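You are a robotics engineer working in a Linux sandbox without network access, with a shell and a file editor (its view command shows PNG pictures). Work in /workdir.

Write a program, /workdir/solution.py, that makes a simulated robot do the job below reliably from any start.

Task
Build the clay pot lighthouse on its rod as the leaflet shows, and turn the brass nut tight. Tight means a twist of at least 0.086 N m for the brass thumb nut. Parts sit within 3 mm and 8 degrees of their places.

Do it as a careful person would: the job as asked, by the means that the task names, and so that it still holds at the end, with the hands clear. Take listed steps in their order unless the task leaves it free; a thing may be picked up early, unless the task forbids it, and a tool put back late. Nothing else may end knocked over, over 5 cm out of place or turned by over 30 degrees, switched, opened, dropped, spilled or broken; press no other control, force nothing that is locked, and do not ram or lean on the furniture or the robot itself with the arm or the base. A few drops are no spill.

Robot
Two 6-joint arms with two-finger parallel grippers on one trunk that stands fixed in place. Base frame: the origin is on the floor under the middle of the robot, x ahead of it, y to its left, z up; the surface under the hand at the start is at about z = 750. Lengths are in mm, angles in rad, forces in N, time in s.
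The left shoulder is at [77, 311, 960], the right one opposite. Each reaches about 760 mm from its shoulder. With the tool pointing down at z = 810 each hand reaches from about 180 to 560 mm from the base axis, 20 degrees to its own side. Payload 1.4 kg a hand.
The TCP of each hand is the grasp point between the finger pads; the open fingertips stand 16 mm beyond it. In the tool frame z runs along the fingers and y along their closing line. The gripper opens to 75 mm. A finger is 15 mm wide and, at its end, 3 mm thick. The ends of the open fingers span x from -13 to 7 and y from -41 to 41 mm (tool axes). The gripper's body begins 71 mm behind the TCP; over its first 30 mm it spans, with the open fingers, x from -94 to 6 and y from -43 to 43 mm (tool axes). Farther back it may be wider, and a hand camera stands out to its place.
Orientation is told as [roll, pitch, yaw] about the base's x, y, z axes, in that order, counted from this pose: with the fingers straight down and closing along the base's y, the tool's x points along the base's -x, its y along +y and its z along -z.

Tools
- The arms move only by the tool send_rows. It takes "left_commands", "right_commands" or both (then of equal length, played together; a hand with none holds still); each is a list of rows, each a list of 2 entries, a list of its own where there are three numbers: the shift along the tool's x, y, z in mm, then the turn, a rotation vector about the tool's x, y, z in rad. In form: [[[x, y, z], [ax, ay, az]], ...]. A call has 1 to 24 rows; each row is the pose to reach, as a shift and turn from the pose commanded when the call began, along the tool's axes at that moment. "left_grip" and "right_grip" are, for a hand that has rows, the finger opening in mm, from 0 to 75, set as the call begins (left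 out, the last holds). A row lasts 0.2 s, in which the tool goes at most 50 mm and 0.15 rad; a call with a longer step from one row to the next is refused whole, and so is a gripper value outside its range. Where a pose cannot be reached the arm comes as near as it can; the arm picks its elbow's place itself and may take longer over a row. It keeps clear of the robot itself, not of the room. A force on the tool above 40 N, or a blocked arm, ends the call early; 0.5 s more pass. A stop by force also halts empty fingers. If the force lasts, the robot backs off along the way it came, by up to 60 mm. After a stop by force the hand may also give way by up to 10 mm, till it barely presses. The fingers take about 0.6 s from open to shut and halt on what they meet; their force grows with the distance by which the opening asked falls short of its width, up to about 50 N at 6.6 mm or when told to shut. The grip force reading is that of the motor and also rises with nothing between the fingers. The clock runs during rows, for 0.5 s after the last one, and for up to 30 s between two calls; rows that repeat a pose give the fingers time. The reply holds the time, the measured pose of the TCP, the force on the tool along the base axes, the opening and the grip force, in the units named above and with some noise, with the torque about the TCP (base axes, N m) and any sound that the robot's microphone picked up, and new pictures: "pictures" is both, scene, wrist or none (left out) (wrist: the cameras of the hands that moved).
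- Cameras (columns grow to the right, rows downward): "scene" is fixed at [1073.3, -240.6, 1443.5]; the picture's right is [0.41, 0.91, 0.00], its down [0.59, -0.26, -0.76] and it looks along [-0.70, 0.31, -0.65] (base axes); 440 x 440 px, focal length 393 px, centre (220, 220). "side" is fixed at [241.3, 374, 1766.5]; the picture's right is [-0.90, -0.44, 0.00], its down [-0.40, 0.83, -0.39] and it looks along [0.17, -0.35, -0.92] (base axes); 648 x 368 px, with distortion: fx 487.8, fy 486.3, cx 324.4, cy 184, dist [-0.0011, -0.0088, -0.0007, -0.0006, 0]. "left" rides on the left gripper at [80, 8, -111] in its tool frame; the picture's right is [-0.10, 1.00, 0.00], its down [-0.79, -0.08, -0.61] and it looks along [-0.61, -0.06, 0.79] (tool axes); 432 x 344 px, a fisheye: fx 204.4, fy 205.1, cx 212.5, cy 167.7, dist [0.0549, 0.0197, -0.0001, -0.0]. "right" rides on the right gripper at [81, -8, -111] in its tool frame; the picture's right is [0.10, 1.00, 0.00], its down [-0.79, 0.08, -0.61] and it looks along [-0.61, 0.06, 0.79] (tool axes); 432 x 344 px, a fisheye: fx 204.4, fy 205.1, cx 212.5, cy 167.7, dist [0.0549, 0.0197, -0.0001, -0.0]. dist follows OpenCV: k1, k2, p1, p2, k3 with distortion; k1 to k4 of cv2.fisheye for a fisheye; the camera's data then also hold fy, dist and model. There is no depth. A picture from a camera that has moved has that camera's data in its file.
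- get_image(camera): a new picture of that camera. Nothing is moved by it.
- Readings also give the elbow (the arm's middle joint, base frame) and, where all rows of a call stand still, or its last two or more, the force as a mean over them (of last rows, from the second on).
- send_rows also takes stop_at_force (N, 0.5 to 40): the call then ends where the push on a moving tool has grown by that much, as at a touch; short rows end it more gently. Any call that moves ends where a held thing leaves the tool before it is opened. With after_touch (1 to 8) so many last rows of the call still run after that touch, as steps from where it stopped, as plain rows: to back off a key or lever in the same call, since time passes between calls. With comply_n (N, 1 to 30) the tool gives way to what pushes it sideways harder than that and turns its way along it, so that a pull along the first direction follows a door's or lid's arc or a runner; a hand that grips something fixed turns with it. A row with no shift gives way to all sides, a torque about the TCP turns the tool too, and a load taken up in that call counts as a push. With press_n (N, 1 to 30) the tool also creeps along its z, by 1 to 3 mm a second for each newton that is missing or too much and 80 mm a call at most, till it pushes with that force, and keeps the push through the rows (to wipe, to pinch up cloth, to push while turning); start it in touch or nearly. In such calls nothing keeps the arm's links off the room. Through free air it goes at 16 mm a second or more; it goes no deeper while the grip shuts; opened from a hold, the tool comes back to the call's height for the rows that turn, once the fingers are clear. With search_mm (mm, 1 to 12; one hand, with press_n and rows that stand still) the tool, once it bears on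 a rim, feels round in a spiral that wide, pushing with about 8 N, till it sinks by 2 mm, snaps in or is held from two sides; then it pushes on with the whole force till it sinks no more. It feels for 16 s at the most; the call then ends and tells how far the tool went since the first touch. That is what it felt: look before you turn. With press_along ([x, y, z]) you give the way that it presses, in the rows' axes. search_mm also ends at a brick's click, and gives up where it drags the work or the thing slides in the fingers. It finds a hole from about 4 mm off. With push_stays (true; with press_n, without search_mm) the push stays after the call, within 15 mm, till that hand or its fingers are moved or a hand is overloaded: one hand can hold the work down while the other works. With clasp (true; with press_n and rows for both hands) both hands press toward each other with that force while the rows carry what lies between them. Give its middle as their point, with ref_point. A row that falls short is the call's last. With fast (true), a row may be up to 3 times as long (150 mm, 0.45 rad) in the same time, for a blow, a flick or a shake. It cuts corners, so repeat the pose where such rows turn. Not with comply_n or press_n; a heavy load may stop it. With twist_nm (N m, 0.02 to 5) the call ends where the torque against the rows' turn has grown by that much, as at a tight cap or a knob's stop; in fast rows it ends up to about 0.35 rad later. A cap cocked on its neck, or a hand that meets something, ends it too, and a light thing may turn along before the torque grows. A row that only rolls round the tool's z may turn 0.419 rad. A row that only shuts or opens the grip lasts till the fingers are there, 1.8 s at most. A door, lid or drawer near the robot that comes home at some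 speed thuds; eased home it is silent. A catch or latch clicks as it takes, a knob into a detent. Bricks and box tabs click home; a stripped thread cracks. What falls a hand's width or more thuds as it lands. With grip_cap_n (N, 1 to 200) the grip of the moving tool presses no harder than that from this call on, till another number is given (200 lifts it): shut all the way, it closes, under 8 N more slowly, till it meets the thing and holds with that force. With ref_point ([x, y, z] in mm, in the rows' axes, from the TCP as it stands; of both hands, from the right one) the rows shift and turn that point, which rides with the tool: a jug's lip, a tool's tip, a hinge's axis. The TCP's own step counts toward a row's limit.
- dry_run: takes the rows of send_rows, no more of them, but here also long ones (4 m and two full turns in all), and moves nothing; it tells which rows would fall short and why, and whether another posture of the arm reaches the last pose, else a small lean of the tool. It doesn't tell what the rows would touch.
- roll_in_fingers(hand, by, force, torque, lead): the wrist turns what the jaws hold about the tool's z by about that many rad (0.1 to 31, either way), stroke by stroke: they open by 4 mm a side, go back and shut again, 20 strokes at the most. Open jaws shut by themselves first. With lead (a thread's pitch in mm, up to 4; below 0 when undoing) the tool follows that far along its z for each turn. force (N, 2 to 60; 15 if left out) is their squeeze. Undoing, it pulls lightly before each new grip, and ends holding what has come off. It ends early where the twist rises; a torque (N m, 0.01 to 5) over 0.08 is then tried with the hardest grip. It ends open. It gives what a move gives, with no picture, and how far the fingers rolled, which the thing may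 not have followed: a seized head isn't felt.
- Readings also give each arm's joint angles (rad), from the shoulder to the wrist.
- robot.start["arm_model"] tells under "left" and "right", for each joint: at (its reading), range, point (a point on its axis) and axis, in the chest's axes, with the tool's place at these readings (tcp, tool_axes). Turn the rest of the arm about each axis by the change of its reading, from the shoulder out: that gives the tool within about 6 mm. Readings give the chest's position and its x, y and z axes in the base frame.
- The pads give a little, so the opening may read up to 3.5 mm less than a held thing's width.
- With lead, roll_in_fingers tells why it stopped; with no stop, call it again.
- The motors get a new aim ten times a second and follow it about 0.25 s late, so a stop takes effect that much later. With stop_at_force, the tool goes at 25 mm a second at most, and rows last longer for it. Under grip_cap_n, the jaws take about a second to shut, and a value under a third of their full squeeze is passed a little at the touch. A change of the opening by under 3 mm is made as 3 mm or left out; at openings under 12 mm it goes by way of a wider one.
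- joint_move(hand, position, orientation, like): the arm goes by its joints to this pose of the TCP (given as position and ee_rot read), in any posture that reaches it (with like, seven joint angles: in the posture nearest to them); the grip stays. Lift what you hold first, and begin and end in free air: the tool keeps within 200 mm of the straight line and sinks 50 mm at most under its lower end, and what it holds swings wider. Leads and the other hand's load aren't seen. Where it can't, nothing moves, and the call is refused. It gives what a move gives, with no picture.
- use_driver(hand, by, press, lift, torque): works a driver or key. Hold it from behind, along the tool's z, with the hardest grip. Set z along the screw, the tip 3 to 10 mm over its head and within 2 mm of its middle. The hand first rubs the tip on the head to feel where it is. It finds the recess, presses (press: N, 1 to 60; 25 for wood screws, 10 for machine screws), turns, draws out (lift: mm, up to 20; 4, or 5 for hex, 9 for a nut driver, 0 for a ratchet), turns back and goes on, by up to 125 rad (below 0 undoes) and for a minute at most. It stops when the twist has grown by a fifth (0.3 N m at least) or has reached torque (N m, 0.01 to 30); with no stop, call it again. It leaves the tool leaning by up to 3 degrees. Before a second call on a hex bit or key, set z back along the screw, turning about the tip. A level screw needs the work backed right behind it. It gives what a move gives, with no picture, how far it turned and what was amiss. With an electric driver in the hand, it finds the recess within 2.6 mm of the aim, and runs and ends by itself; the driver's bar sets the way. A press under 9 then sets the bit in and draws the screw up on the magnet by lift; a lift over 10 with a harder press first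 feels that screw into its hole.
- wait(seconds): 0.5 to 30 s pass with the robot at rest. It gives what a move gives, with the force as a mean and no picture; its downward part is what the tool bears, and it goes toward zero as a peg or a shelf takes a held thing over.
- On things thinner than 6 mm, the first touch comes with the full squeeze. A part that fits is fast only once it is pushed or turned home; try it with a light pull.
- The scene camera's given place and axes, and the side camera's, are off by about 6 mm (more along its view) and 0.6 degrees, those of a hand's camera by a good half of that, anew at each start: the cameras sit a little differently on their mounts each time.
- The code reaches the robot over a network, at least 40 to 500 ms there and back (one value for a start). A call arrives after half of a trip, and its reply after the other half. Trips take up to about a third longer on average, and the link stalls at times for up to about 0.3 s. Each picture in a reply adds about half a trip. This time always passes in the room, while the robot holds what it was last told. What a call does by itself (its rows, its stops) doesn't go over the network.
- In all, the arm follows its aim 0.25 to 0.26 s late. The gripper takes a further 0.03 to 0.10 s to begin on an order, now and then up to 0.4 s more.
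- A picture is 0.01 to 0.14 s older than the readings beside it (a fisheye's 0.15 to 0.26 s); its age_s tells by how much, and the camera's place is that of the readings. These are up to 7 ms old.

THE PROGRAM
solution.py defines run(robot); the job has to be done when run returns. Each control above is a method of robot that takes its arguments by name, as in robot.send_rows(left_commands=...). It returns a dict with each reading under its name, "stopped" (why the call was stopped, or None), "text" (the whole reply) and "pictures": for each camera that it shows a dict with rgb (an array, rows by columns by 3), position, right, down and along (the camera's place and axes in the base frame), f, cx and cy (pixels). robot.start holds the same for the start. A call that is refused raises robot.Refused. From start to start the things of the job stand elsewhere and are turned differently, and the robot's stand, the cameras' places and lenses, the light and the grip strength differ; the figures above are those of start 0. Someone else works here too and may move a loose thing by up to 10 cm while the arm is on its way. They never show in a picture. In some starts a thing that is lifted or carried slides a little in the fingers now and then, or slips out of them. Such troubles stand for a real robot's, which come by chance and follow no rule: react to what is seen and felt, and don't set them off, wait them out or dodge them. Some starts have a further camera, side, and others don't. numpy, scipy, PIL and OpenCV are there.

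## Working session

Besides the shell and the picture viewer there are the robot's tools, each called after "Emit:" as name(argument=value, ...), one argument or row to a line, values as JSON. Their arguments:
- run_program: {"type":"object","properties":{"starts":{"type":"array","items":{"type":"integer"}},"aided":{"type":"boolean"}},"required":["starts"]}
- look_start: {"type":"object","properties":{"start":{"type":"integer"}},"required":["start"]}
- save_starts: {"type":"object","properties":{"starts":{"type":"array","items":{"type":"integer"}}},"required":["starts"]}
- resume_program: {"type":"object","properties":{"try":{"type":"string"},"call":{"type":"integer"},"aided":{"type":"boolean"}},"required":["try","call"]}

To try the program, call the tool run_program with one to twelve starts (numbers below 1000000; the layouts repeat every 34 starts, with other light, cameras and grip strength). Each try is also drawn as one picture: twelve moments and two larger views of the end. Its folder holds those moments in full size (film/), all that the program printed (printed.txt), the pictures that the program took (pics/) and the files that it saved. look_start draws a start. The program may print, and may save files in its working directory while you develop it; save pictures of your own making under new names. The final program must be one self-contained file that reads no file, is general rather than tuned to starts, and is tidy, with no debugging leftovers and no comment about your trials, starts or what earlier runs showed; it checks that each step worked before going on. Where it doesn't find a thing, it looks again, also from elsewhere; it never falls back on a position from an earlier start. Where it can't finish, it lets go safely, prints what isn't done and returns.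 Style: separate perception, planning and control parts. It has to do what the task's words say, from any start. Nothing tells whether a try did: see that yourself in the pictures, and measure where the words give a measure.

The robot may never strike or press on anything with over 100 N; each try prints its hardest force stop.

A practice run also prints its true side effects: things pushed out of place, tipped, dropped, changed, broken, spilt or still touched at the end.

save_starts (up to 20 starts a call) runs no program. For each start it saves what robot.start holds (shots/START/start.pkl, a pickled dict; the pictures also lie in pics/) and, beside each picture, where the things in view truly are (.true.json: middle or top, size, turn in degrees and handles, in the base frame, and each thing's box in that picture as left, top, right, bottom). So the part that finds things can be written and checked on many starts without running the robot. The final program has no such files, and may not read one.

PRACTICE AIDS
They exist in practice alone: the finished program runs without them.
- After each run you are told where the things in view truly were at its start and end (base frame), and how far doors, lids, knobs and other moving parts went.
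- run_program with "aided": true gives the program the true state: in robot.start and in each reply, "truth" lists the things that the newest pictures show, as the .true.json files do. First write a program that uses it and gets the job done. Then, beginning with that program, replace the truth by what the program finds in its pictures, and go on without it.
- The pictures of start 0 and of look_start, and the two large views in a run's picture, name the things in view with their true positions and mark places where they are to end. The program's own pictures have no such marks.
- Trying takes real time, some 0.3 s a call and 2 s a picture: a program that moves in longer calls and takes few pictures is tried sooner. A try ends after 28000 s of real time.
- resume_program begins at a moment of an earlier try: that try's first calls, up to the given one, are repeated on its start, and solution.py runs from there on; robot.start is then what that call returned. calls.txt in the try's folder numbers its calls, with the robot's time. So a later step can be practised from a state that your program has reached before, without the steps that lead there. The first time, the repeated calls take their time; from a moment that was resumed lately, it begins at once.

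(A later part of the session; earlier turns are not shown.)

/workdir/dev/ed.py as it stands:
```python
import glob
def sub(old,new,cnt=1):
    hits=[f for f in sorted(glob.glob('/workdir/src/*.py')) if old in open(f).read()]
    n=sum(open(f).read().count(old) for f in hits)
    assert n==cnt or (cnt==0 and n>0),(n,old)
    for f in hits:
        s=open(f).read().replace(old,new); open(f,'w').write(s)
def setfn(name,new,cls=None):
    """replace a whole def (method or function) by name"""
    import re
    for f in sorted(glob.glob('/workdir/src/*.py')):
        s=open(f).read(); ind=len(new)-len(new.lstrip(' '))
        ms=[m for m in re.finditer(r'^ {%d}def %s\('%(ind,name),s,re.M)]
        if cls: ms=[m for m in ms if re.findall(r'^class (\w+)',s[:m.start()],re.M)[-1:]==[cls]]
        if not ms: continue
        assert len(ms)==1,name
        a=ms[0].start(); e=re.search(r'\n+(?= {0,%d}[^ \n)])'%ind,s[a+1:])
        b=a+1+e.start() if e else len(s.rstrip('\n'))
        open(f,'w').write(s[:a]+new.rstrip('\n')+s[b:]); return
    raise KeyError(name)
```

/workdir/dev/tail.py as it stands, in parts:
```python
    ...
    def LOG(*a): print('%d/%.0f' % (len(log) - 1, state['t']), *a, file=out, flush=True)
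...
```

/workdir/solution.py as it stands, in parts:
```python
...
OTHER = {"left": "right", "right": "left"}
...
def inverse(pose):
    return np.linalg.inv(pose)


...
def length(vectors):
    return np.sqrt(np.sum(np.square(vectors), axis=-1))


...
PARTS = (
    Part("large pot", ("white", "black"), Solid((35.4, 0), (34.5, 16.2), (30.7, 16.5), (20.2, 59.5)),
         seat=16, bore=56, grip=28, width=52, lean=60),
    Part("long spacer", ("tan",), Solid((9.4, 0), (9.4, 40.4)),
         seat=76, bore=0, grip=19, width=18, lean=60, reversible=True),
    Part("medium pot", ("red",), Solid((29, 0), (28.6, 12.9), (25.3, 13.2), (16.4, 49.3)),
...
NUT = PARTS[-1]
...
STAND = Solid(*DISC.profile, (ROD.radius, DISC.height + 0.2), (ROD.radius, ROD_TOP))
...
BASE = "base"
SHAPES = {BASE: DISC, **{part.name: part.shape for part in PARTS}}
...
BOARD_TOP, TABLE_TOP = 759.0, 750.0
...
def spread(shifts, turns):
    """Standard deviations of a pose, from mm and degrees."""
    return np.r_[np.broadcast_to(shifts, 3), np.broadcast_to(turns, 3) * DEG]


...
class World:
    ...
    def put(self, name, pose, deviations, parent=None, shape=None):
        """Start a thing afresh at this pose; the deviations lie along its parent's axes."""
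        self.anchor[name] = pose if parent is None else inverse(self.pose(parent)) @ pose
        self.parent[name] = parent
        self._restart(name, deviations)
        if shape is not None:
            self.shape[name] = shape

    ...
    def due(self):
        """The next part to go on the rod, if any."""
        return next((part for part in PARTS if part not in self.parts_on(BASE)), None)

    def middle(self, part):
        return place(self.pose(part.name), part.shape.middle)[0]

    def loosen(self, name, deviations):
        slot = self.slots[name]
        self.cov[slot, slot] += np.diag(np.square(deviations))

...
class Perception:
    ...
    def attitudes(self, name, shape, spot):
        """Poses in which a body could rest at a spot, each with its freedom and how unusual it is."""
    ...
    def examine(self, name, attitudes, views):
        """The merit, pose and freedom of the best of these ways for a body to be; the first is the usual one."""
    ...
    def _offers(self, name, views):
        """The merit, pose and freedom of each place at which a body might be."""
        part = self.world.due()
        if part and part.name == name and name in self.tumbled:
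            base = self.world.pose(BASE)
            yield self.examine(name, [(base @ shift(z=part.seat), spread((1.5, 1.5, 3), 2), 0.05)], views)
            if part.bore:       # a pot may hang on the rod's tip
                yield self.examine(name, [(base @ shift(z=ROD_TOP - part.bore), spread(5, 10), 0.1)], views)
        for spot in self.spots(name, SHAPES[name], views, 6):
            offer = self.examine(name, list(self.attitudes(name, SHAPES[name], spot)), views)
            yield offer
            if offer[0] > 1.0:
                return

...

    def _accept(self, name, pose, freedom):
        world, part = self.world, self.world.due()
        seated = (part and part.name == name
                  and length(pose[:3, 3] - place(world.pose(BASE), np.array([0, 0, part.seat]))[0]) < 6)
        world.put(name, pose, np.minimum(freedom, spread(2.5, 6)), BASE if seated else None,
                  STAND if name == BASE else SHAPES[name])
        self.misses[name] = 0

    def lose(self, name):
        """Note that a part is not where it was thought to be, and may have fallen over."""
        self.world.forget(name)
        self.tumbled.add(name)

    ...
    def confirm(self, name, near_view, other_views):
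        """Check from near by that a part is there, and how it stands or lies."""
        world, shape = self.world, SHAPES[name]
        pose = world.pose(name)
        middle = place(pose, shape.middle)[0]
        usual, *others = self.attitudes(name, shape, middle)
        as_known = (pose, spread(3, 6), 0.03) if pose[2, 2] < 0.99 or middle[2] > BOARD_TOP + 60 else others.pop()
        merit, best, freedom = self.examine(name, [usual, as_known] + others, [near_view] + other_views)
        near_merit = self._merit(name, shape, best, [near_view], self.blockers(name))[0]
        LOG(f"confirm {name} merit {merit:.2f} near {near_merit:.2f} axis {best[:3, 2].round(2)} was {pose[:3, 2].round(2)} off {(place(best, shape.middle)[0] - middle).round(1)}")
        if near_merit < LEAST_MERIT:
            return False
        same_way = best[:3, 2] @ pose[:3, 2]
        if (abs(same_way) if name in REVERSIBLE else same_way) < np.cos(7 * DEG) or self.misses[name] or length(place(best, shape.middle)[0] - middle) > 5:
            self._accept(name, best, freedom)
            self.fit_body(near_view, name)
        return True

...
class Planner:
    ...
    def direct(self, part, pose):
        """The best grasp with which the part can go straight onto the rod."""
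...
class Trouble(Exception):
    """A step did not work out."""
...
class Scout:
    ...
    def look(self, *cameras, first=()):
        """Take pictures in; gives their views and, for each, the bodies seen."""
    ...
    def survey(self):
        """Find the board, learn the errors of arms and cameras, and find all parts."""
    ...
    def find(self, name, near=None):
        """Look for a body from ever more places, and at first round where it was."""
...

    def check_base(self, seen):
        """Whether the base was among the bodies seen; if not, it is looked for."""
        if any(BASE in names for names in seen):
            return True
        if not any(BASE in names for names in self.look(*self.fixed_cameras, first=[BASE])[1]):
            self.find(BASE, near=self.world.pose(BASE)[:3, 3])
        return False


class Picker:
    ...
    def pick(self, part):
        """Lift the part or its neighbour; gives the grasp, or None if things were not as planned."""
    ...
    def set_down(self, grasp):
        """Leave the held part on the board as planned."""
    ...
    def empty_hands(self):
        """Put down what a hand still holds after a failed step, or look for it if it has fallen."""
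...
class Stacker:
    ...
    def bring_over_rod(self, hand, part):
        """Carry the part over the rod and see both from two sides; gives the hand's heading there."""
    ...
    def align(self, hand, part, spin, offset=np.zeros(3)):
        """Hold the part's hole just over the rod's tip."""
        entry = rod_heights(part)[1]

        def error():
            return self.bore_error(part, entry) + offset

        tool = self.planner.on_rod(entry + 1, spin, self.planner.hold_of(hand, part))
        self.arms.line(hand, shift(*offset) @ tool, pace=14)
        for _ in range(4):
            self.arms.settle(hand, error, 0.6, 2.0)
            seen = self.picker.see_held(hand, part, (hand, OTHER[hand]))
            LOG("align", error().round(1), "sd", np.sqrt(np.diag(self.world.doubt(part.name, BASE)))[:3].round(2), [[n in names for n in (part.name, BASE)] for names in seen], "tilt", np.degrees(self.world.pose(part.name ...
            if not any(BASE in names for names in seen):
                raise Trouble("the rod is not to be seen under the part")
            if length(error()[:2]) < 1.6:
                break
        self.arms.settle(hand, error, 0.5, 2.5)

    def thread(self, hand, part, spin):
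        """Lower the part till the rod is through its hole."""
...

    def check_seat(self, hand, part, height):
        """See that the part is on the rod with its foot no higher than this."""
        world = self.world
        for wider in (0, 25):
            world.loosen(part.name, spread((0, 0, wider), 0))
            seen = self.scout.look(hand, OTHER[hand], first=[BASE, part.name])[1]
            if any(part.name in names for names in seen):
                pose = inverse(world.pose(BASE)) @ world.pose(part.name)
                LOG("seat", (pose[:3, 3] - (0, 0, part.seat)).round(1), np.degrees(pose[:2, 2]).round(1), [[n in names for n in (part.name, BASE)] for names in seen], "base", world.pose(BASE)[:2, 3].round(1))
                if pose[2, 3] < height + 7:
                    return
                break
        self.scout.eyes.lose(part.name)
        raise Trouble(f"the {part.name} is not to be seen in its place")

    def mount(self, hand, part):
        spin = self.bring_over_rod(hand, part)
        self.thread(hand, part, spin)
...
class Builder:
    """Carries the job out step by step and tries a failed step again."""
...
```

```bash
                if firmest > 2.3 * TIGHT_TWIST:
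                    proofs += 1
                    break
            self.arms.press_through(hand, self.orbit(height - 0.2 * HOLD_DOWN, [at] * 3), np.linspace(HOLD_DOWN, 0, 4)[1:])
            proofs += firmest > 1.4 * TIGHT_TWIST
            if proofs >= 2:
                return
        raise Trouble("the nut does not come tight")

    def _lift_off(self, hand):
        self.arms.line(hand, shift(z=30) @ self.world.pose(hand), pace=12, opening=open_width(NUT.width), wait=True)

    def tighten(self):
        """Run the nut down its thread, then turn it tight while pressing the tower on the board."""
        hand, left, right = self._take_station()
        middle, half = (left + right) / 2, min((left - right) / 2, 45 * DEG)
        try:
            self._pull_tight(hand, self._run_down(hand, left, right), middle + half, middle - half)
        except Trouble:
            self._lift_off(hand)
            if self.scout.check_base(self.scout.look(hand, OTHER[hand], first=[BASE])[1]):
                self.stacker.check_seat(hand, NUT, NUT_RESTS)
            raise
        self._lift_off(hand)


class Builder:
    """Carries the job out step by step and tries a failed step again."""

    TRIES = 14

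    def __init__(self, robot):
        eyes = Perception(robot.start)
        self.world = eyes.world
        self.pilot = Pilot(Arms(robot, self.world), Planner(self.world))
        self.scout = Scout(robot, eyes, self.pilot)
        self.picker = Picker(self.scout)
        self.stacker = Stacker(self.picker)
        self.turner = NutTurner(self.stacker)

    def step(self):
        """Do the next thing that is due; True once the nut is tight."""
        self.picker.empty_hands()
        part = self.world.due()
        if part is None:
            self.turner.tighten()
            return True
        if part.name not in self.world.shape:
            self.scout.find(part.name)
        elif grasp := self.picker.pick(part):
            if grasp.set_down is not None:
                self.picker.set_down(grasp)
            elif part is NUT:
                self.turner.mount(grasp.hand)
            else:
                self.stacker.mount(grasp.hand, part)
        return False

    def build(self):
        self.scout.survey()
        tries, reason = Counter(), "the part does not come within reach"
        while tries[self.world.due()] < self.TRIES:
            tries[self.world.due()] += 1
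            try:
                if self.step():
                    return
            except Trouble as trouble:
                reason = trouble
                LOG("TROUBLE", trouble)
        raise Trouble(reason)

    def stand_clear(self):
        """Leave whatever is held in a safe place and draw both arms back."""
        if "board" not in self.world.shape:
            return
        with suppress(Trouble):
            self.picker.empty_hands()
        for hand in HANDS:
            with suppress(Trouble):
                self.pilot.rest(hand, floor=None if BASE in self.world.shape else HIGH_FLOOR)


def run(robot):
    builder = Builder(robot)
    try:
        builder.build()
        print("The lighthouse is built and its nut is tight.")
    except Trouble as trouble:
        missing = [part.name for part in PARTS if part not in builder.world.parts_on(BASE)]
        print(f"Not done: {trouble}. Not on the rod: {', '.join(missing) or 'nothing'}. The nut is not tight.")
    builder.stand_clear()
E
python3 - <<'E'
import sys; sys.path.insert(0,'/workdir/dev')
from ed import *
sub('''import itertools
from dataclasses''','''import itertools
from collections import Counter
from contextlib import suppress
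from dataclasses''')
sub('''FLIP = turn(X, np.pi)
''','''FLIP = turn(X, np.pi)
NUT_HOLD = shift(-3.5, 0, 14) @ attitude(0, 42 * DEG)
''')
sub('''def hover_over(tool):''','''def squared_up(part, held):
    """The pose in the hand into which the closing fingers bring a part."""
    axis = held[:3, 2] * ((0, 1, 0) if is_endwise(inverse(held)) else (1, 0, 1))
    return pose_along(axis, place(held, part.shape.middle)[0] * (1, 0, 1)) @ shift(*-part.shape.middle)


def hover_over(tool):''')
sub('''    def mount_poses(self, part, spin, hold, short=0.0):''','''    def hold_of(self, hand, part):
        """The tool's pose in the held part's frame, turned so that the hand heads along its x."""
        hold = inverse(self.world.pose(part.name)) @ self.world.pose(hand)
        return turn(Z, np.pi / 2 - np.arctan2(hold[1, 1], hold[0, 1])) @ hold

    def lowest_on_rod(self, hand, part, spin):
        """The least height of a held part's foot at which the hand clears the rod, and the tool's pose there."""
        heights = part.seat + np.arange(1.5, 30, 2)
        tools = np.array([self.on_rod(height, spin, self.hold_of(hand, part)) for height in heights])
        space = Space(self.world, hand, part.width, ignore=[part.name], fingers=False)
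        clear = np.isfinite(space.cost(tools[:, None], least=0.5))
        lowest = clear.argmax() if clear.any() else -1
        return heights[lowest], tools[lowest]

    def mount_poses(self, part, spin, hold, short=0.0):''')
sub('''    def put_aside(self, grasp):''','''    def landing(self, part, pose, hand):
        """The poses of the tool and of its part that leave the part as planned, however it sits in the fingers."""
        held = self.world.pose(part.name)
        pose = spun_like(pose, held)
        return pose @ inverse(held) @ self.world.pose(hand), pose

    def put_aside(self, grasp):''')
sub('''    def viewpoints(self, hand''','''    def survey_targets(self, reach):
        """Places all over the board, for each hand the nearest ones from one side to the other."""
        local = [(x * reach, y * reach, 0) for y in (-250, 0, 250) for x in (-95, 105)]
        places, targets = place(self.world.pose("board"), np.array(local, float)), {}
        for hand in HANDS:
            nearest = places[np.argsort(length(places - SHOULDER[hand][:3, 3]))[:5]]
            bearings = np.arctan2(nearest[:, 1] - SHOULDER[hand][1, 3], nearest[:, 0])
            targets[hand] = nearest[np.argsort(SIDE[hand] * bearings)]
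        return targets

    def viewpoints(self, hand''')
setfn('nut_sweep','''    def _nut_sweep(self, hand):
        """The widest span of turns about the rod, from its left end to its right, that the hand can make."""
        space = Space(self.world, hand, NUT.width, ignore=[NUT.name], fingers=False)
        tools = np.stack([self.on_rod(height, self.HEADINGS, NUT_HOLD) for height in (NUT.seat - 4, ROD_TOP + 16)], 1)
        joints = self.world.solve(hand, tools)
        fit = (space.cost(tools, least=12) < 3) & np.all(np.abs(np.nan_to_num(joints[..., 4])) < 1.15, 1)
        runs = [list(group) for good, group in itertools.groupby(range(len(fit)), lambda k: fit[k]) if good]
        if not runs:
            return 0.0, 0.0
        widest = self.HEADINGS[max(runs, key=len)]
        middle, half = widest.mean(), min(np.ptp(widest) / 2, 65 * DEG)
        return middle + half, middle - half

    def nut_station(self):
        """The hand that turns the nut best, and the ends of its stroke."""
        base = self.world.pose(BASE)[:2, 3]
        stations = [(hand, *self._nut_sweep(hand)) for hand in HANDS]
        return max(stations, key=lambda station: station[1] - station[2] - 1e-3 * length(base - SHOULDER[station[0]][:2, 3]))
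''')
E
sed -i 's/pl.nut_sweep(h,hold)/pl._nut_sweep(h)/' dev/t_plan.py; sh dev/mk.sh; python3 dev/t_plan.py 2 31 && timeout 500 python3 dev/t_det.py runs/021_start6 | cut -c1-250
```

```text
2  l60:1 l56:1 r56:1 r88:27 r48:1 l36:0 l40:0 r36:0 l48:3 nut [130, 130] 5s
31  l60:1 l56:2 r56:1 r44:0 r48:0 r36:0 r96:28 l36:0 r36:0 nut [130, 112] 46s
runs/021_start6 1 12 ['large pot e[-1. -0. -1.] tilt 14/14', 'lantern roof e[-1.  0.  1.] tilt 23/24']
   large p 0.62 0.54 0.93 0.34 0.23 0.17 | long sp 0.97 0.51 0.09 0.08 0.55 0.08 | medium  1.17 | short s 1.01 | small p 1.18 | railed  1.11 | lantern 1.12 | lantern 1.23 | brass t 0.92 0.67 0.44 0.61 0.58 0.09
   2 ['large pot e[-1.  0. -0.] tilt 14/14', 'lantern roof e[-1. -0.  1.] tilt 22/24'] found 120 missed []
```

```bash
cd /workdir; python3 - <<'E'
import sys; sys.path.insert(0,'/workdir/dev')
from ed import *
sub('''        usual, *others = self.attitudes(name, shape, middle)
        as_known = (pose, spread(3, 6), 0.03) if pose[2, 2] < 0.99 or middle[2] > BOARD_TOP + 60 else others.pop()
        merit, best, freedom = self.examine(name, [usual, as_known] + others, [near_view] + other_views)
''','''        attitudes = list(self.attitudes(name, shape, middle))
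        if pose[2, 2] < 0.99 or middle[2] > BOARD_TOP + 60:
            attitudes.insert(1, (pose, spread(3, 6), 0.05))
        merit, best, freedom = self.examine(name, attitudes, [near_view] + other_views)
''')
sub('''            if part.bore:       # a pot may hang on the rod's tip
''','''            if part.bore or part is NUT:       # these may rest on the rod's tip
''')
setfn('_accept','''    def _accept(self, name, pose, freedom):
        part, parent = self.world.due(), None
        if part and part.name == name:
            miss = (inverse(self.world.pose(BASE)) @ pose)[:3, 3] - (0, 0, part.seat + 2)
            parent = BASE if length(miss) < 7 else None
        self.world.put(name, pose, np.minimum(freedom, spread(2.5, 6)), parent, STAND if name == BASE else SHAPES[name])
        self.misses[name] = 0
''')
setfn('check_base','''    def check_base(self, seen):
        """Whether the base is still in its place, given the bodies just seen; if not, it is looked for."""
        if any(BASE in names for names in seen) or any(BASE in names for names in self.look(*self.fixed_cameras, first=[BASE])[1]):
            return True
        self.find(BASE, near=self.world.pose(BASE)[:3, 3])
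        return False
''')
sub('''            if not any(BASE in names for names in seen):
                raise Trouble("the rod is not to be seen under the part")
''','''            if not self.scout.check_base(seen):
                raise Trouble("the base has moved")
''')
setfn('check_seat','''    def check_seat(self, hand, part, height):
        """See that the part is on the rod with its foot no higher than this."""
        world = self.world
        for wider in (0, 25):
            world.loosen(part.name, spread((0, 0, wider), 0))
            seen = self.scout.look(hand, OTHER[hand], first=[BASE, part.name])[1]
            if any(part.name in names for names in seen):
                pose = inverse(world.pose(BASE)) @ world.pose(part.name)
                LOG("seat", (pose[:3, 3] - (0, 0, part.seat)).round(1), np.degrees(pose[:2, 2]).round(1), [[n in names for n in (part.name, BASE)] for names in seen], "base", world.pose(BASE)[:2, 3].round(1))
                if world.pose(part.name)[2, 3] < BOARD_TOP + height + 7:
                    return
                self.scout.eyes.tumbled.add(part.name)
                world.put(part.name, world.pose(part.name), spread(2, 3))
                raise Trouble(f"the {part.name} has not slid down to its place")
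        self.scout.eyes.lose(part.name)
        raise Trouble(f"the {part.name} is not to be seen on the rod")
''')
E
cat > dev/hard.py <<'E'


def _build(self):
    """dev: only the awkward parts, threaded and put back"""
    w = self.world; self.scout.survey(); pl = self.pilot.planner
    LOG('survey', {p.name[:9]: (w.middle(p).round().tolist(), round(np.degrees(np.arccos(w.pose(p.name)[2, 2])))) if p.name in w.shape else None for p in PARTS if p.name not in w.shape or w.pose(p.name)[2, 2] < .995 or w.pose(p.name)[2, 3] < 755})
    for part in PARTS:
        if part.name in w.shape:
            g = pl.direct(part, w.pose(part.name))
            if g and g.cost < 5.5 and w.pose(part.name)[2, 2] > .995 and w.pose(part.name)[2, 3] > 755: continue
        for _ in range(6):
            try:
                self.picker.empty_hands()
                if part.name not in w.shape: self.scout.find(part.name); continue
                g = self.picker.pick(part)
                if not g: continue
                if g.set_down is not None: self.picker.set_down(g); continue
                spin = self.stacker.bring_over_rod(g.hand, part)
                if part is NUT: self.stacker.align(g.hand, part, spin)
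                else: self.stacker.thread(g.hand, part, spin)
                LOG('OK', part.name); self.picker.empty_hands(); break
            except Trouble as t: LOG('TROUBLE', t)
Builder.build = _build
E
cat > dev/mk.sh <<'E'
#!/bin/sh
cd /workdir; (echo "import os; os.environ['OMP_NUM_THREADS']=os.environ['OPENBLAS_NUM_THREADS']='1'"; cat src/*.py "$@" dev/tail.py) > solution.py; python3 -m py_compile solution.py
E
sh dev/mk.sh dev/hard.py
```

```text
(no output)
```

Emit:
run_program(
  starts=[1,14,17,24],
)

```text
start 1: the program ran to its end; ended at 121 s after 71 calls; force stops 0; side effects: none; picture: runs/031_start1/film.png
truly, at the start (base frame, mm): lighthouse base middle [388.0, 32.0, 866.0], turned 82.0 degrees; large pot middle [472.0, 307.0, 789.0], turned 37.0 degrees; long spacer middle [277.0, 163.0, 779.0], turned -131.0 degrees; medium pot middle [450.0, -322.0, 784.0], turned 142.0 degrees; short spacer middle [201.0, -290.0, 775.0], turned -162.0 degrees; small pot middle [342.0, 189.0, 779.0], turned 124.0 degrees; railed gallery middle [266.0, -18.0, 767.0], turned -30.0 degrees; lantern middle [274.0, -147.0, 772.0], turned -117.0 degrees; lantern roof middle [363.0, -288.0, 768.0], turned 81.0 degrees; brass thumb nut middle [264.0, -84.0, 768.0], turned 71.0 degrees; green project board middle [363.0, -32.0, 754.0], turned -90.0 degrees; pot lighthouse leaflet middle [658.0, -118.0, 883.0], turned -92.0 degrees; statice sprig middle [491.0, 399.0, 793.0], turned 180.0 degrees
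truly, at the end (base frame, mm): lighthouse base middle [388.0, 32.0, 866.0], turned 82.0 degrees; large pot middle [472.0, 307.0, 789.0], turned 37.0 degrees; long spacer middle [277.0, 163.0, 779.0], turned -131.0 degrees; medium pot middle [450.0, -322.0, 784.0], turned 142.0 degrees; short spacer middle [395.0, -121.0, 775.0], turned -154.0 degrees; small pot middle [342.0, 189.0, 779.0], turned 124.0 degrees; railed gallery middle [266.0, -18.0, 767.0], turned -30.0 degrees; lantern middle [274.0, -147.0, 772.0], turned -117.0 degrees; lantern roof middle [363.0, -288.0, 768.0], turned 81.0 degrees; brass thumb nut middle [264.0, -84.0, 768.0], turned 71.0 degrees; statice sprig middle [491.0, 399.0, 793.0], turned 180.0 degrees; grey marker cap middle [543.0, 464.0, 845.0], turned -116.0 degrees; bunny tail middle [504.0, 423.0, 799.0], turned 180.0 degrees; straw flower middle [520.0, 404.0, 799.0], turned 180.0 degrees; seed head middle [506.0, 396.0, 794.0], turned 180.0 degrees; lemon yellow marker cap middle [530.0, 493.0, 838.0], turned -175.0 degrees
The lighthouse is built and its nut is tight.

start 14: the program ran to its end; ended at 370 s after 197 calls; force stops 0; side effects: none; picture: runs/031_start14/film.png
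truly, at the start (base frame, mm): lighthouse base middle [497.0, 117.0, 866.0], turned 116.0 degrees; large pot middle [425.0, 272.0, 789.0], turned 12.0 degrees; long spacer middle [338.0, 91.0, 779.0], turned -112.0 degrees; medium pot middle [265.0, 3.0, 784.0], turned -31.0 degrees; short spacer middle [583.0, -102.0, 775.0], turned -19.0 degrees; small pot middle [391.0, 383.0, 779.0], turned -142.0 degrees; railed gallery middle [414.0, -82.0, 767.0], turned -130.0 degrees; lantern middle [609.0, 317.0, 763.0], turned 88.0 degrees; lantern roof middle [354.0, -291.0, 768.0], turned 2.0 degrees; brass thumb nut middle [421.0, -252.0, 768.0], turned -174.0 degrees; green project board middle [415.0, 40.0, 754.0], turned -90.0 degrees; pot lighthouse leaflet middle [715.0, 0.0, 883.0], turned -90.0 degrees
truly, at the end (base frame, mm): lighthouse base middle [419.0, 131.0, 866.0], turned 114.0 degrees; large pot middle [425.0, 272.0, 789.0], turned 12.0 degrees; long spacer middle [338.0, 91.0, 779.0], turned -112.0 degrees; medium pot middle [265.0, 3.0, 784.0], turned -31.0 degrees; short spacer middle [385.0, 14.0, 769.0], turned 120.0 degrees; small pot middle [391.0, 383.0, 779.0], turned -142.0 degrees; railed gallery middle [414.0, -82.0, 767.0], turned -130.0 degrees; lantern middle [536.0, 9.0, 772.0], turned -3.0 degrees; lantern roof middle [354.0, -291.0, 768.0], turned 2.0 degrees; brass thumb nut middle [421.0, -252.0, 768.0], turned -174.0 degrees; statice sprig middle [541.0, 499.0, 793.0], turned 180.0 degrees; seed head middle [556.0, 496.0, 794.0], turned 180.0 degrees; small cotton boll middle [537.0, 509.0, 788.0], turned 180.0 degrees; straw flower middle [570.0, 504.0, 799.0], turned 180.0 degrees; bunny tail middle [554.0, 523.0, 799.0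], turned 180.0 degrees; cotton boll middle [548.0, 537.0, 791.0], turned 180.0 degrees
The lighthouse is built and its nut is tight.

start 17: the program ran to its end; ended at 258 s after 174 calls; force stops 0; side effects: none; picture: runs/031_start17/film.png
truly, at the start (base frame, mm): lighthouse base middle [546.0, 216.0, 866.0], turned -7.0 degrees; large pot middle [366.0, 283.0, 789.0], turned -86.0 degrees; long spacer middle [378.0, 91.0, 779.0], turned 84.0 degrees; medium pot middle [486.0, -177.0, 784.0], turned 163.0 degrees; short spacer middle [634.0, -181.0, 775.0], turned 98.0 degrees; small pot middle [456.0, 432.0, 779.0], turned 84.0 degrees; railed gallery middle [603.0, 2.0, 767.0], turned 20.0 degrees; lantern middle [330.0, 47.0, 772.0], turned 156.0 degrees; lantern roof middle [438.0, -43.0, 768.0], turned -139.0 degrees; brass thumb nut middle [441.0, -269.0, 762.0], turned 7.0 degrees; green project board middle [450.0, 93.0, 754.0], turned -85.0 degrees
truly, at the end (base frame, mm): lighthouse base middle [531.0, 311.0, 866.0], turned -8.0 degrees; large pot middle [366.0, 283.0, 789.0], turned -86.0 degrees; long spacer middle [378.0, 92.0, 779.0], turned 84.0 degrees; medium pot middle [486.0, -177.0, 784.0], turned 163.0 degrees; short spacer middle [394.0, 30.0, 775.0], turned -48.0 degrees; small pot middle [456.0, 432.0, 779.0], turned 84.0 degrees; railed gallery middle [603.0, 3.0, 767.0], turned 20.0 degrees; lantern middle [330.0, 47.0, 772.0], turned 156.0 degrees; lantern roof middle [438.0, -43.0, 768.0], turned -139.0 degrees; brass thumb nut middle [348.0, -124.0, 768.0], turned 82.0 degrees; statice sprig middle [591.0, 549.0, 793.0], turned 180.0 degrees; straw flower middle [620.0, 554.0, 799.0],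 turned 180.0 degrees; bunny tail middle [604.0, 573.0, 799.0], turned 180.0 degrees; cotton boll middle [598.0, 587.0, 791.0], turned 180.0 degrees; green project board middle [450.0, 93.0, 754.0], turned -85.0 degrees; dried flower pot middle [613.0, 562.0, 770.0], turned 180.0 degrees
The lighthouse is built and its nut is tight.

start 24: the program ran to its end; ended at 445 s after 202 calls; force stops 0; side effects: none; picture: runs/031_start24/film.png
truly, at the start (base frame, mm): lighthouse base middle [474.0, 19.0, 866.0], turned 107.0 degrees; large pot middle [503.0, 293.0, 789.0], turned 0.0 degrees; long spacer middle [250.0, -23.0, 779.0], turned -49.0 degrees; medium pot middle [411.0, -302.0, 784.0], turned -124.0 degrees; short spacer middle [352.0, -75.0, 775.0], turned 104.0 degrees; small pot middle [185.0, 183.0, 777.0], turned 115.0 degrees; railed gallery middle [221.0, -226.0, 767.0], turned -140.0 degrees; lantern middle [324.0, 210.0, 772.0], turned 96.0 degrees; lantern roof middle [361.0, -130.0, 768.0], turned -113.0 degrees; brass thumb nut middle [339.0, -189.0, 768.0], turned 176.0 degrees; green project board middle [365.0, -10.0, 754.0], turned -90.0 degrees; pot lighthouse leaflet middle [665.0, -50.0, 883.0], turned -90.0 degrees
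truly, at the end (base frame, mm): lighthouse base middle [474.0, 19.0, 866.0], turned 107.0 degrees; large pot middle [506.0, 292.0, 789.0], turned 1.0 degrees; long spacer middle [250.0, -23.0, 779.0], turned -49.0 degrees; medium pot middle [411.0, -302.0, 784.0], turned -124.0 degrees; short spacer middle [352.0, -75.0, 775.0], turned 104.0 degrees; small pot middle [185.0, 183.0, 777.0], turned 115.0 degrees; railed gallery middle [221.0, -226.0, 767.0], turned -140.0 degrees; lantern middle [324.0, 210.0, 772.0], turned 96.0 degrees; lantern roof middle [361.0, -130.0, 768.0], turned -113.0 degrees; brass thumb nut middle [393.0, 139.0, 768.0], turned 145.0 degrees; grey marker cap middle [543.0, 514.0, 845.0], turned -116.0 degrees; lemon yellow marker cap middle [530.0, 543.0, 838.0], turned -175.0 degrees; statice sprig middle [491.0, 449.0, 793.0], turned 180.0 degrees; mint marker cap middle [556.0, 498.0, 842.0], turned -126.0 degrees; bunny tail middle [504.0, 473.0, 799.0], turned -180.0 degrees; royal blue marker cap middle [565.0, 536.0, 858.0], turned 3.0 degrees
The lighthouse is built and its nut is tight.
```

```bash
cd /workdir; cat > dev/tr.sh <<'E'
#!/bin/sh
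# brief trace
for d in "$@"; do echo "== $d"; grep -v -E " (${SKIP:-fingers|at grasp|over rod|seen past|lowered|regrip|align|past|offers})" $d/trace.txt | sed 's/np.float64(\([-0-9.]*\))/\1/g; s/; the commanded.*//; s/ relay False//; s/\[\[\(True\|False\).*\]\] //; s/  */ /g' | cut -c1-${W:-190}; done
E
SKIP='at grasp|seen past|past|align' sh dev/tr.sh runs/031_start1 runs/031_start14 runs/031_start17 runs/031_start24
```

```text
== runs/031_start1
28/36 offers [('base', [1.19])]
28/36 offers [('large pot', [0.55, 0.96, 0.59, 0.42]), ('long spac', [1.03]), ('medium po', [1.11]), ('short spa', [0.54, 0.96, 0.51, 0.13, 0.09, 0.07]), ('small pot', [1.03]), ('railed ga',
28/36 survey {}
28/36 grasp short spacer left lean 44 cost 15.0 open 35 at [ 205. -294. 784.] z [-0.3 -0.6 -0.7]
29/55 TROUBLE there is no clear way for the left arm
29/55 grasp short spacer left lean 56 cost 20.4 open 35 at [ 202. -298. 783.] z [-0.6 -0.6 -0.6]
33/64 confirm short spacer merit 0.94 near 0.91 axis [-0. 0. 1.] was [-0. -0. 1.] off [-0.5 -0.2 -0.3]
40/73 width 18.2 error [-0.1 0. 0.4]
46/84 over rod [-2.1 -0.7 0.2] hold [-1.42 0.02 -2.32 0.01 0.04 0. ] [['brass', 'lante', 'lante', 'mediu', 'short'], ['base', 'lante', 'large', 'long ', 'mediu', 'short', 'small']]
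55/92 OK short spacer
60/103 set down short spacer [[ 0. 0. 1. ]
 [ 394.4 -129.9 759. ]] [-0.57 -0.75 -0.11 0.01 -0. 0. ]
71/121 real 167 cpu 28
== runs/031_start14
29/45 offers [('base', [1.21])]
29/45 offers [('large pot', [1.13]), ('long spac', [1.08]), ('medium po', [1.16]), ('short spa', [0.68, 0.71, 0.41, 0.28, 0.1, 0.35]), ('small pot', [0.63, 0.57, 0.7, 0.8, 0.59, 0.26]), ('ra
29/45 survey {'short spa': ([589.0, -106.0, 766.0], 0), 'lantern': ([609.0, 317.0, 763.0], 89)}
29/45 grasp short spacer right lean 48 cost 1.3 open 46 at [ 586. -107. 775.] z [ 0.7 0.2 -0.7]
32/67 confirm short spacer merit 0.72 near 0.44 axis [-0. 0. 1.] was [0. 0. 1.] off [-10.1 5.1 -0.8]
36/67 offers [('short spa', [0.9, 0.77, 0.54, 0.6, 0.33, 0.73])]
36/67 found {'short spacer': [[0.0, -0.0, 1.0], [582.5, -99.5, 759.1]]}
36/67 grasp short spacer left lean 48 cost 0.2 open 46 at [ 583. -100. 784.] z [ 0.6 -0.4 -0.7]
40/82 confirm short spacer merit 1.13 near 1.15 axis [-0. 0. 1.] was [0. 0. 1.] off [ 0.3 -0.1 -0.4]
44/91 width 18.4 error [0. 2.3 2.1]
50/102 over rod [ 2.3 -0.7 0. ] hold [-0.85 0.03 -2.48 0.01 -0.05 -0. ] [['brass', 'lante', 'mediu', 'raile', 'short'], ['lante', 'large', 'short', 'small']]
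56/102 offers [('base', [1.22])]
56/102 found {'base': [[-0.0, 0.0, 1.0], [420.0, 132.5, 759.0]]}
58/114 TROUBLE the left arm stopped: stopped in row 3 (left hand): the held thing left the tool
65/119 offers [('short spa', [0.99, 0.98, 0.48, 0.31, 0.67, 0.56])]
65/119 found {'short spacer': [[-0.9, 0.4, 0.0], [344.8, 205.1, 768.0]]}
65/119 grasp short spacer left lean 88 cost 14.7 open 46 at [332. 213. 779.] z [-0.1 -0.1 -1. ]
68/128 confirm short spacer merit 1.03 near 1.16 axis [-0.9 0.43 0. ] was [-0.89 0.45 0. ] off [ 0.4 -0.4 -1.2]
77/143 width 18.4 error [-3.2 -0.6 1.1]
83/156 over rod [ 2.6 -3. 3.8] hold [ 0.12 0.07 2.6 -0.01 0.01 -0. ] [['short'], ['base', 'lante', 'large', 'long ', 'raile', 'short', 'small']]
100/174 OK short spacer
106/190 set down short spacer [[ -0.9 -0.5 0. ]
 [397.7 18.9 768.3]] [-0.13 -0.17 0.27 0. 0. 0. ]
110/197 grasp lantern left lean 112 cost 25.9 open 52 relay True at [606. 318. 771.] z [ 0.4 -0. -0.9]
114/219 confirm lantern merit 0.97 near 1.06 axis [ 1. -0.01 0.01] was [ 1. -0.03 0.01] off [ 1.1 0.2 -1.5]
123/233 width 25.2 error [ 0.7 -1.1 -0.4]
126/239 TROUBLE the left arm stopped: stopped in row 10 (left hand): the held thing left the tool
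133/243 offers [('lantern', [1.0, 0.26, 0.26, 0.48, 0.17, 0.22])]
133/243 found {'lantern': [[-0.9, 0.3, 0.0], [530.0, 81.6, 772.4]]}
133/243 grasp lantern right lean 90 cost 23.3 open 54 relay True at [516. 81. 779.] z [ 0.2 0.6 -0.8]
137/262 confirm lantern merit 1.07 near 1.13 axis [-0.93 0.37 0.01] was [-0.94 0.35 0.01] off [ 0.2 0. -0.4]
141/270 width 25.9 error [-1.5 -2.4 -0.6]
145/277 set down lantern [[ 0. 1. 0. ]
 [534.3 -2.4 771.6]] [ 1.04 0.08 1.03 -0.01 0.01 0. ]
149/284 grasp lantern left lean 52 cost 7.3 open 52 at [533. 23. 778.] z [-0. -0.6 -0.8]
153/293 confirm lantern merit 1.15 near 1.24 axis [ 0.02 1. -0.01] was [-0.02 1. -0. ] off [0. 0.1 0. ]
153/293 grasp lantern right lean 52 cost 9.0 open 52 at [519. -4. 778.] z [-0. 0.6 -0.8]
157/304 confirm lantern merit 1.07 near 1.09 axis [ 0.01 1. -0.01] was [-0.01 1. -0. ] off [0. 0. 1.1]
163/315 width 24.8 error [-0.3 0.1 0.3]
170/329 over rod [-1.7 3.7 0.3] hold [ 0.94 0.05 -0.43 0.01 -0.05 -0. ] [['base', 'lante', 'large', 'small'], ['base', 'brass', 'lante', 'lante', 'large', 'long ', 'mediu', 'raile', 'short',
182/342 OK lantern
186/350 set down lantern [[ 0. 0. 1. ]
 [535.1 10.6 759. ]] [-0.12 -0.73 0.28 0.01 -0.01 -0. ]
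197/370 real 486 cpu 58
== runs/031_start17
28/32 offers [('base', [1.16])]
28/32 offers [('large pot', [1.13]), ('long spac', [1.09]), ('medium po', [1.12]), ('short spa', [0.79, 0.64, 0.47, 0.13, 0.29, 0.09]), ('small pot', [0.6, 0.86, 0.6, 0.68, 0.59, 0.51]), ('r
28/32 survey {'brass thu': ([448.0, -267.0, 762.0], 51)}
28/32 grasp short spacer right lean 44 cost 6.0 open 46 relay True at [ 642. -179. 784.] z [ 0.6 0.3 -0.7]
31/54 confirm short spacer merit 0.91 near 1.05 axis [0. 0. 1.] was [-0. -0. 1.] off [ 0.8 0.3 -0.7]
35/60 width 18.2 error [-2. -0.5 0.2]
39/66 set down short spacer [[ 0. 0. 1. ]
 [402.7 31.9 759. ]] [-0.51 0.04 -0.01 -0.01 -0.02 -0. ]
43/70 grasp short spacer left lean 44 cost 0.0 open 46 at [402. 32. 784.] z [ 0.6 -0.4 -0.7]
47/78 confirm short spacer merit 1.13 near 1.20 axis [0. 0. 1.] was [ 0. -0. 1.] off [ 0.6 -0.5 -0.2]
47/78 offers [('railed ga', [0.99, 0.55, 0.54, 0.48, 0.48, 0.51])]
47/78 grasp short spacer left lean 44 cost 0.0 open 46 at [402. 32. 784.] z [ 0.6 -0.4 -0.7]
50/81 confirm short spacer merit 1.15 near 1.21 axis [0. 0. 1.] was [ 0. -0. 1.] off [ 0.6 -0.3 -0.2]
54/87 width 18.2 error [-0.7 1.4 -0.7]
57/91 TROUBLE the left arm stopped: stopped in row 8 (left hand): the held thing left the tool
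64/95 offers [('short spa', [0.51, 0.47, 0.29, 0.31, 0.2, 0.13]), ('base', [1.16])]
64/95 found {'base': [[-0.0, 0.0, 1.0], [540.0, 316.0, 759.0]]}
72/111 offers [('short spa', [1.03])]
72/111 found {'short spacer': [[-0.0, 0.0, 1.0], [512.2, 130.6, 759.0]]}
72/111 grasp short spacer left lean 44 cost 0.0 open 46 at [512. 131. 784.] z [ 0.6 -0.3 -0.7]
75/115 confirm short spacer merit 1.08 near 1.23 axis [-0. 0. 1.] was [-0. 0. 1.] off [ 0.1 -0.1 -0.2]
79/121 width 17.8 error [-2.3 0.9 -0.9]
85/131 over rod [-1.2 -2.3 1.2] hold [ 0.32 0.05 0.33 -0. -0.01 0. ] [['base', 'brass', 'lante', 'lante', 'long ', 'mediu', 'raile', 'short'], ['base', 'large', 'short', 'small']]
92/135 OK short spacer
97/146 set down short spacer [[ 0. 0. 1. ]
 [403. 31.7 759. ]] [-0.17 -0.35 -0.04 0. -0. 0.01]
100/150 grasp brass thumb nut right lean 36 cost 9.2 open 50 relay True at [ 448. -275. 770.] z [-0. 0.2 -1. ]
103/157 confirm brass thumb nut merit 0.94 near 1.10 axis [ 0.05 -0.33 -0.94] was [ 0.01 -0.75 0.67] off [ 0.4 0.5 -7.4]
103/157 grasp brass thumb nut right lean 144 cost 34.5 open 50 relay True at [ 448. -268. 767.] z [-0.1 0.4 -0.9]
106/165 confirm brass thumb nut merit 1.06 near 1.11 axis [ 0.05 -0.19 -0.98] was [ 0.03 -0.23 -0.97] off [ 0.1 -0.2 -0.8]
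115/175 width 22.0 error [-8.8 -0.3 -0.7]
119/183 set down brass thumb nut [[ 0.5 0.9 0. ]
 [ 358.2 -219.7 770.5]] [-1.74 -3.01 1.49 -0.02 0.03 -0. ]
124/188 grasp brass thumb nut left lean 48 cost 11.8 open 50 at [ 367. -205. 777.] z [-0.3 -0.6 -0.8]
129/198 confirm brass thumb nut merit 1.06 near 1.06 axis [0. 0. 1.] was [ 0.52 0.86 -0. ] off [-2. -3.4 -3.1]
129/198 grasp brass thumb nut left lean 36 cost 1.7 open 50 at [ 360. -214. 778.] z [ 0.3 -0.5 -0.8]
132/204 confirm brass thumb nut merit 1.04 near 1.04 axis [-0. 0. 1.] was [-0. 0. 1.] off [ 1.4 -2.2 -0.4]
141/214 width 22.4 error [ 0.9 -1.1 1.6]
147/225 over rod [ 1. -0.2 1.6] hold [-1.7 -0.08 -1.33 0. -0.01 -0. ] [['base', 'brass', 'raile'], ['base', 'brass', 'large', 'small']]
158/233 OK brass thumb nut
163/244 set down brass thumb nut [[ 0. 0. 1. ]
 [ 355.3 -122.8 759. ]] [ 0.36 -0.03 -0.12 -0.01 0.01 0. ]
174/258 real 344 cpu 44
== runs/031_start24
28/45 offers [('base', [0.87, 0.55, 0.62, 0.63, 0.65, 0.43])]
28/45 offers [('large pot', [0.68, 0.46, 0.45, 0.18, 0.45, 0.68]), ('long spac', [1.03]), ('medium po', [1.07]), ('short spa', [0.97, 0.59, 0.57, 0.26, 0.13, 0.11]), ('small pot', [0.48, 0.7
28/45 survey {'small pot': ([183.0, 191.0, 774.0], 24)}
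32/45 offers [('small pot', [0.81, 0.58, 0.7, 0.45, 0.47, 0.32]), ('medium po', [1.11]), ('railed ga', [0.82, 0.67, 0.71, 0.5, 0.68, 0.21]), ('lantern', [0.4, 1.06]), ('lantern r', [1.19]), 
32/45 found {'brass thumb nut': [[-0.4, 0.9, 0.0], [330.0, -211.0, 768.9]], 'medium pot': [[0.0, 0.0, 1.0], [400.8, -318.2, 759.1]], 'railed gallery': [[-0.0, 0.0, 1.0], [210.0, -244.1, 759.
32/45 TROUBLE no hand can take the small pot where it is
36/45 offers [('small pot', [0.82, 0.6, 0.71, 0.4, 0.36, 0.3])]
36/45 found {'small pot': [[-0.3, 0.0, 0.9], [179.7, 165.8, 758.4]]}
36/45 TROUBLE no hand can take the small pot where it is
40/45 offers [('small pot', [0.83, 0.71, 0.57, 0.39, 0.36, 0.29])]
40/45 found {'small pot': [[-0.3, 0.0, 0.9], [180.3, 166.0, 758.4]]}
40/45 TROUBLE no hand can take the small pot where it is
44/45 offers [('small pot', [0.84, 0.69, 0.57, 0.39, 0.35, 0.29])]
44/45 found {'small pot': [[-0.3, 0.0, 0.9], [180.5, 166.0, 758.2]]}
44/45 TROUBLE no hand can take the small pot where it is
48/45 offers [('small pot', [0.84, 0.61, 0.71, 0.4, 0.36, 0.26])]
48/45 found {'small pot': [[-0.3, 0.0, 0.9], [180.6, 165.9, 758.3]]}
48/45 TROUBLE no hand can take the small pot where it is
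52/45 offers [('small pot', [0.83, 0.61, 0.73, 0.41, 0.34, 0.27])]
52/45 found {'small pot': [[-0.3, 0.1, 0.9], [180.5, 165.8, 758.4]]}
52/45 TROUBLE no hand can take the small pot where it is
52/45 grasp railed gallery left lean 40 cost 11.5 open 68 at [ 212. -242. 779.] z [-0.5 -0.5 -0.8]
54/127 short ["left hand out of reach, approached as far as the arm can: row 4 (row 4: the arm would meet the robot's body; short by 6.0 mm and 0.017 rad)"]
56/127 confirm railed gallery merit 0.50 near 0.41 axis [-0.4 0.04 0.92] was [-0. 0. 1.] off [ 2.3 -0.2 0.9]
60/127 offers [('railed ga', [0.71, 0.69, 0.75, 0.64, 0.36, 0.63])]
60/127 found {}
68/148 offers [('railed ga', [0.8, 0.76, 0.4, 0.24, 0.26, 0.46])]
68/148 found {'railed gallery': [[-0.0, -0.0, 1.0], [210.3, -244.1, 759.1]]}
68/148 grasp railed gallery left lean 40 cost 11.2 open 68 at [ 212. -242. 778.] z [-0.5 -0.5 -0.8]
70/161 short ["left hand out of reach, approached as far as the arm can: row 4 (row 4: the arm would meet the robot's body; short by 6.0 mm and 0.017 rad)"]
72/161 confirm railed gallery merit 0.71 near 0.17 axis [-0. 0. 1.] was [-0. -0. 1.] off [ 1.8 -0.5 -0. ]
76/161 offers [('railed ga', [0.65, 0.62, 0.68, 0.69, 0.34, 0.17])]
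76/161 found {}
84/183 offers [('railed ga', [0.82, 0.69, 0.42, 0.13, 0.45, 0.67])]
84/183 found {'railed gallery': [[-0.0, -0.0, 1.0], [210.8, -244.5, 759.2]]}
84/183 grasp railed gallery left lean 40 cost 10.9 open 68 at [ 213. -243. 778.] z [-0.5 -0.5 -0.8]
86/195 short ["left hand out of reach, approached as far as the arm can: row 3 (row 3: the arm would meet the robot's body; short by 10.0 mm and 0.035 rad)"]
88/195 confirm railed gallery merit 0.73 near 0.21 axis [-0. -0. 1.] was [-0. -0. 1.] off [ 1.7 -0.4 -0. ]
92/195 offers [('railed ga', [0.71, 0.68, 0.65, 0.76, 0.69, 0.16])]
92/195 found {'railed gallery': [[0.0, 0.0, 1.0], [479.1, 277.3, 759.0]]}
92/195 grasp large pot left lean 60 cost 0.1 open 75 relay True at [492. 278. 802.] z [ 0.9 0.1 -0.5]
95/209 confirm large pot merit 0.61 near 0.42 axis [0. 0. 1.] was [-0.01 0.02 1. ] off [-2.7 0.4 -1.1]
99/209 offers [('large pot', [0.44, 0.16, 0.67, 0.26, 0.28, 0.27])]
99/209 found {}
107/234 offers [('large pot', [0.75, 0.45, 0.76, 0.27, 0.44, 0.36])]
107/234 found {'large pot': [[-0.0, 0.0, 1.0], [485.4, 283.5, 759.1]]}
107/234 grasp large pot left lean 60 cost 0.0 open 75 relay True at [485. 284. 801.] z [ 0.9 -0. -0.5]
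110/243 confirm large pot merit 0.71 near 0.39 axis [0. 0. 1.] was [0. 0. 1.] off [0.1 0.1 0. ]
114/243 offers [('large pot', [0.43, 0.47, 0.7, 0.51, 0.25, 0.29])]
114/243 found {}
122/270 offers [('large pot', [0.74, 0.46, 0.43, 0.37, 0.41, 0.41])]
122/270 found {}
149/338 offers [('large pot', [0.8, 0.35, 0.29, 0.25, 0.34, 0.35])]
149/338 found {'large pot': [[0.0, 0.0, 1.0], [485.6, 282.2, 759.1]]}
149/338 grasp large pot left lean 60 cost 0.0 open 75 relay True at [486. 282. 801.] z [ 0.9 0.1 -0.5]
152/352 confirm large pot merit 0.71 near 0.55 axis [-0. 0. 1.] was [0. 0. 1.] off [ 0.2 0. -0. ]
158/367 width 0.0 error [-0.4 -0.3 1.2]
159/370 TROUBLE the fingers did not close on the large pot as they should
159/370 grasp brass thumb nut right lean 72 cost 10.3 open 50 at [ 328. -197. 776.] z [ 0.1 -0.3 -1. ]
162/375 confirm brass thumb nut merit 0.95 near 1.00 axis [ 0. -0. 1.] was [-0.33 0.94 0.02] off [ 0.3 -2.8 -0.9]
162/375 grasp brass thumb nut right lean 36 cost 0.3 open 50 at [ 329. -204. 778.] z [ 0.4 0.4 -0.8]
165/381 confirm brass thumb nut merit 0.88 near 0.94 axis [ 0. -0. 1.] was [0. 0. 1.] off [ 2.2 2.1 -0.8]
169/391 width 22.0 error [-0.1 -0.3 0.8]
175/401 over rod [-2.6 2.9 1.1] hold [-1.66 0.37 -1.91 -0.01 0.01 -0. ] [['base', 'brass', 'lante', 'large', 'small'], []]
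186/415 OK brass thumb nut
191/425 set down brass thumb nut [[ 0. 0. 1. ]
 [380. 125.8 759. ]] [-1.25 -0.52 0.57 0.01 -0.01 0. ]
202/444 real 537 cpu 109
```

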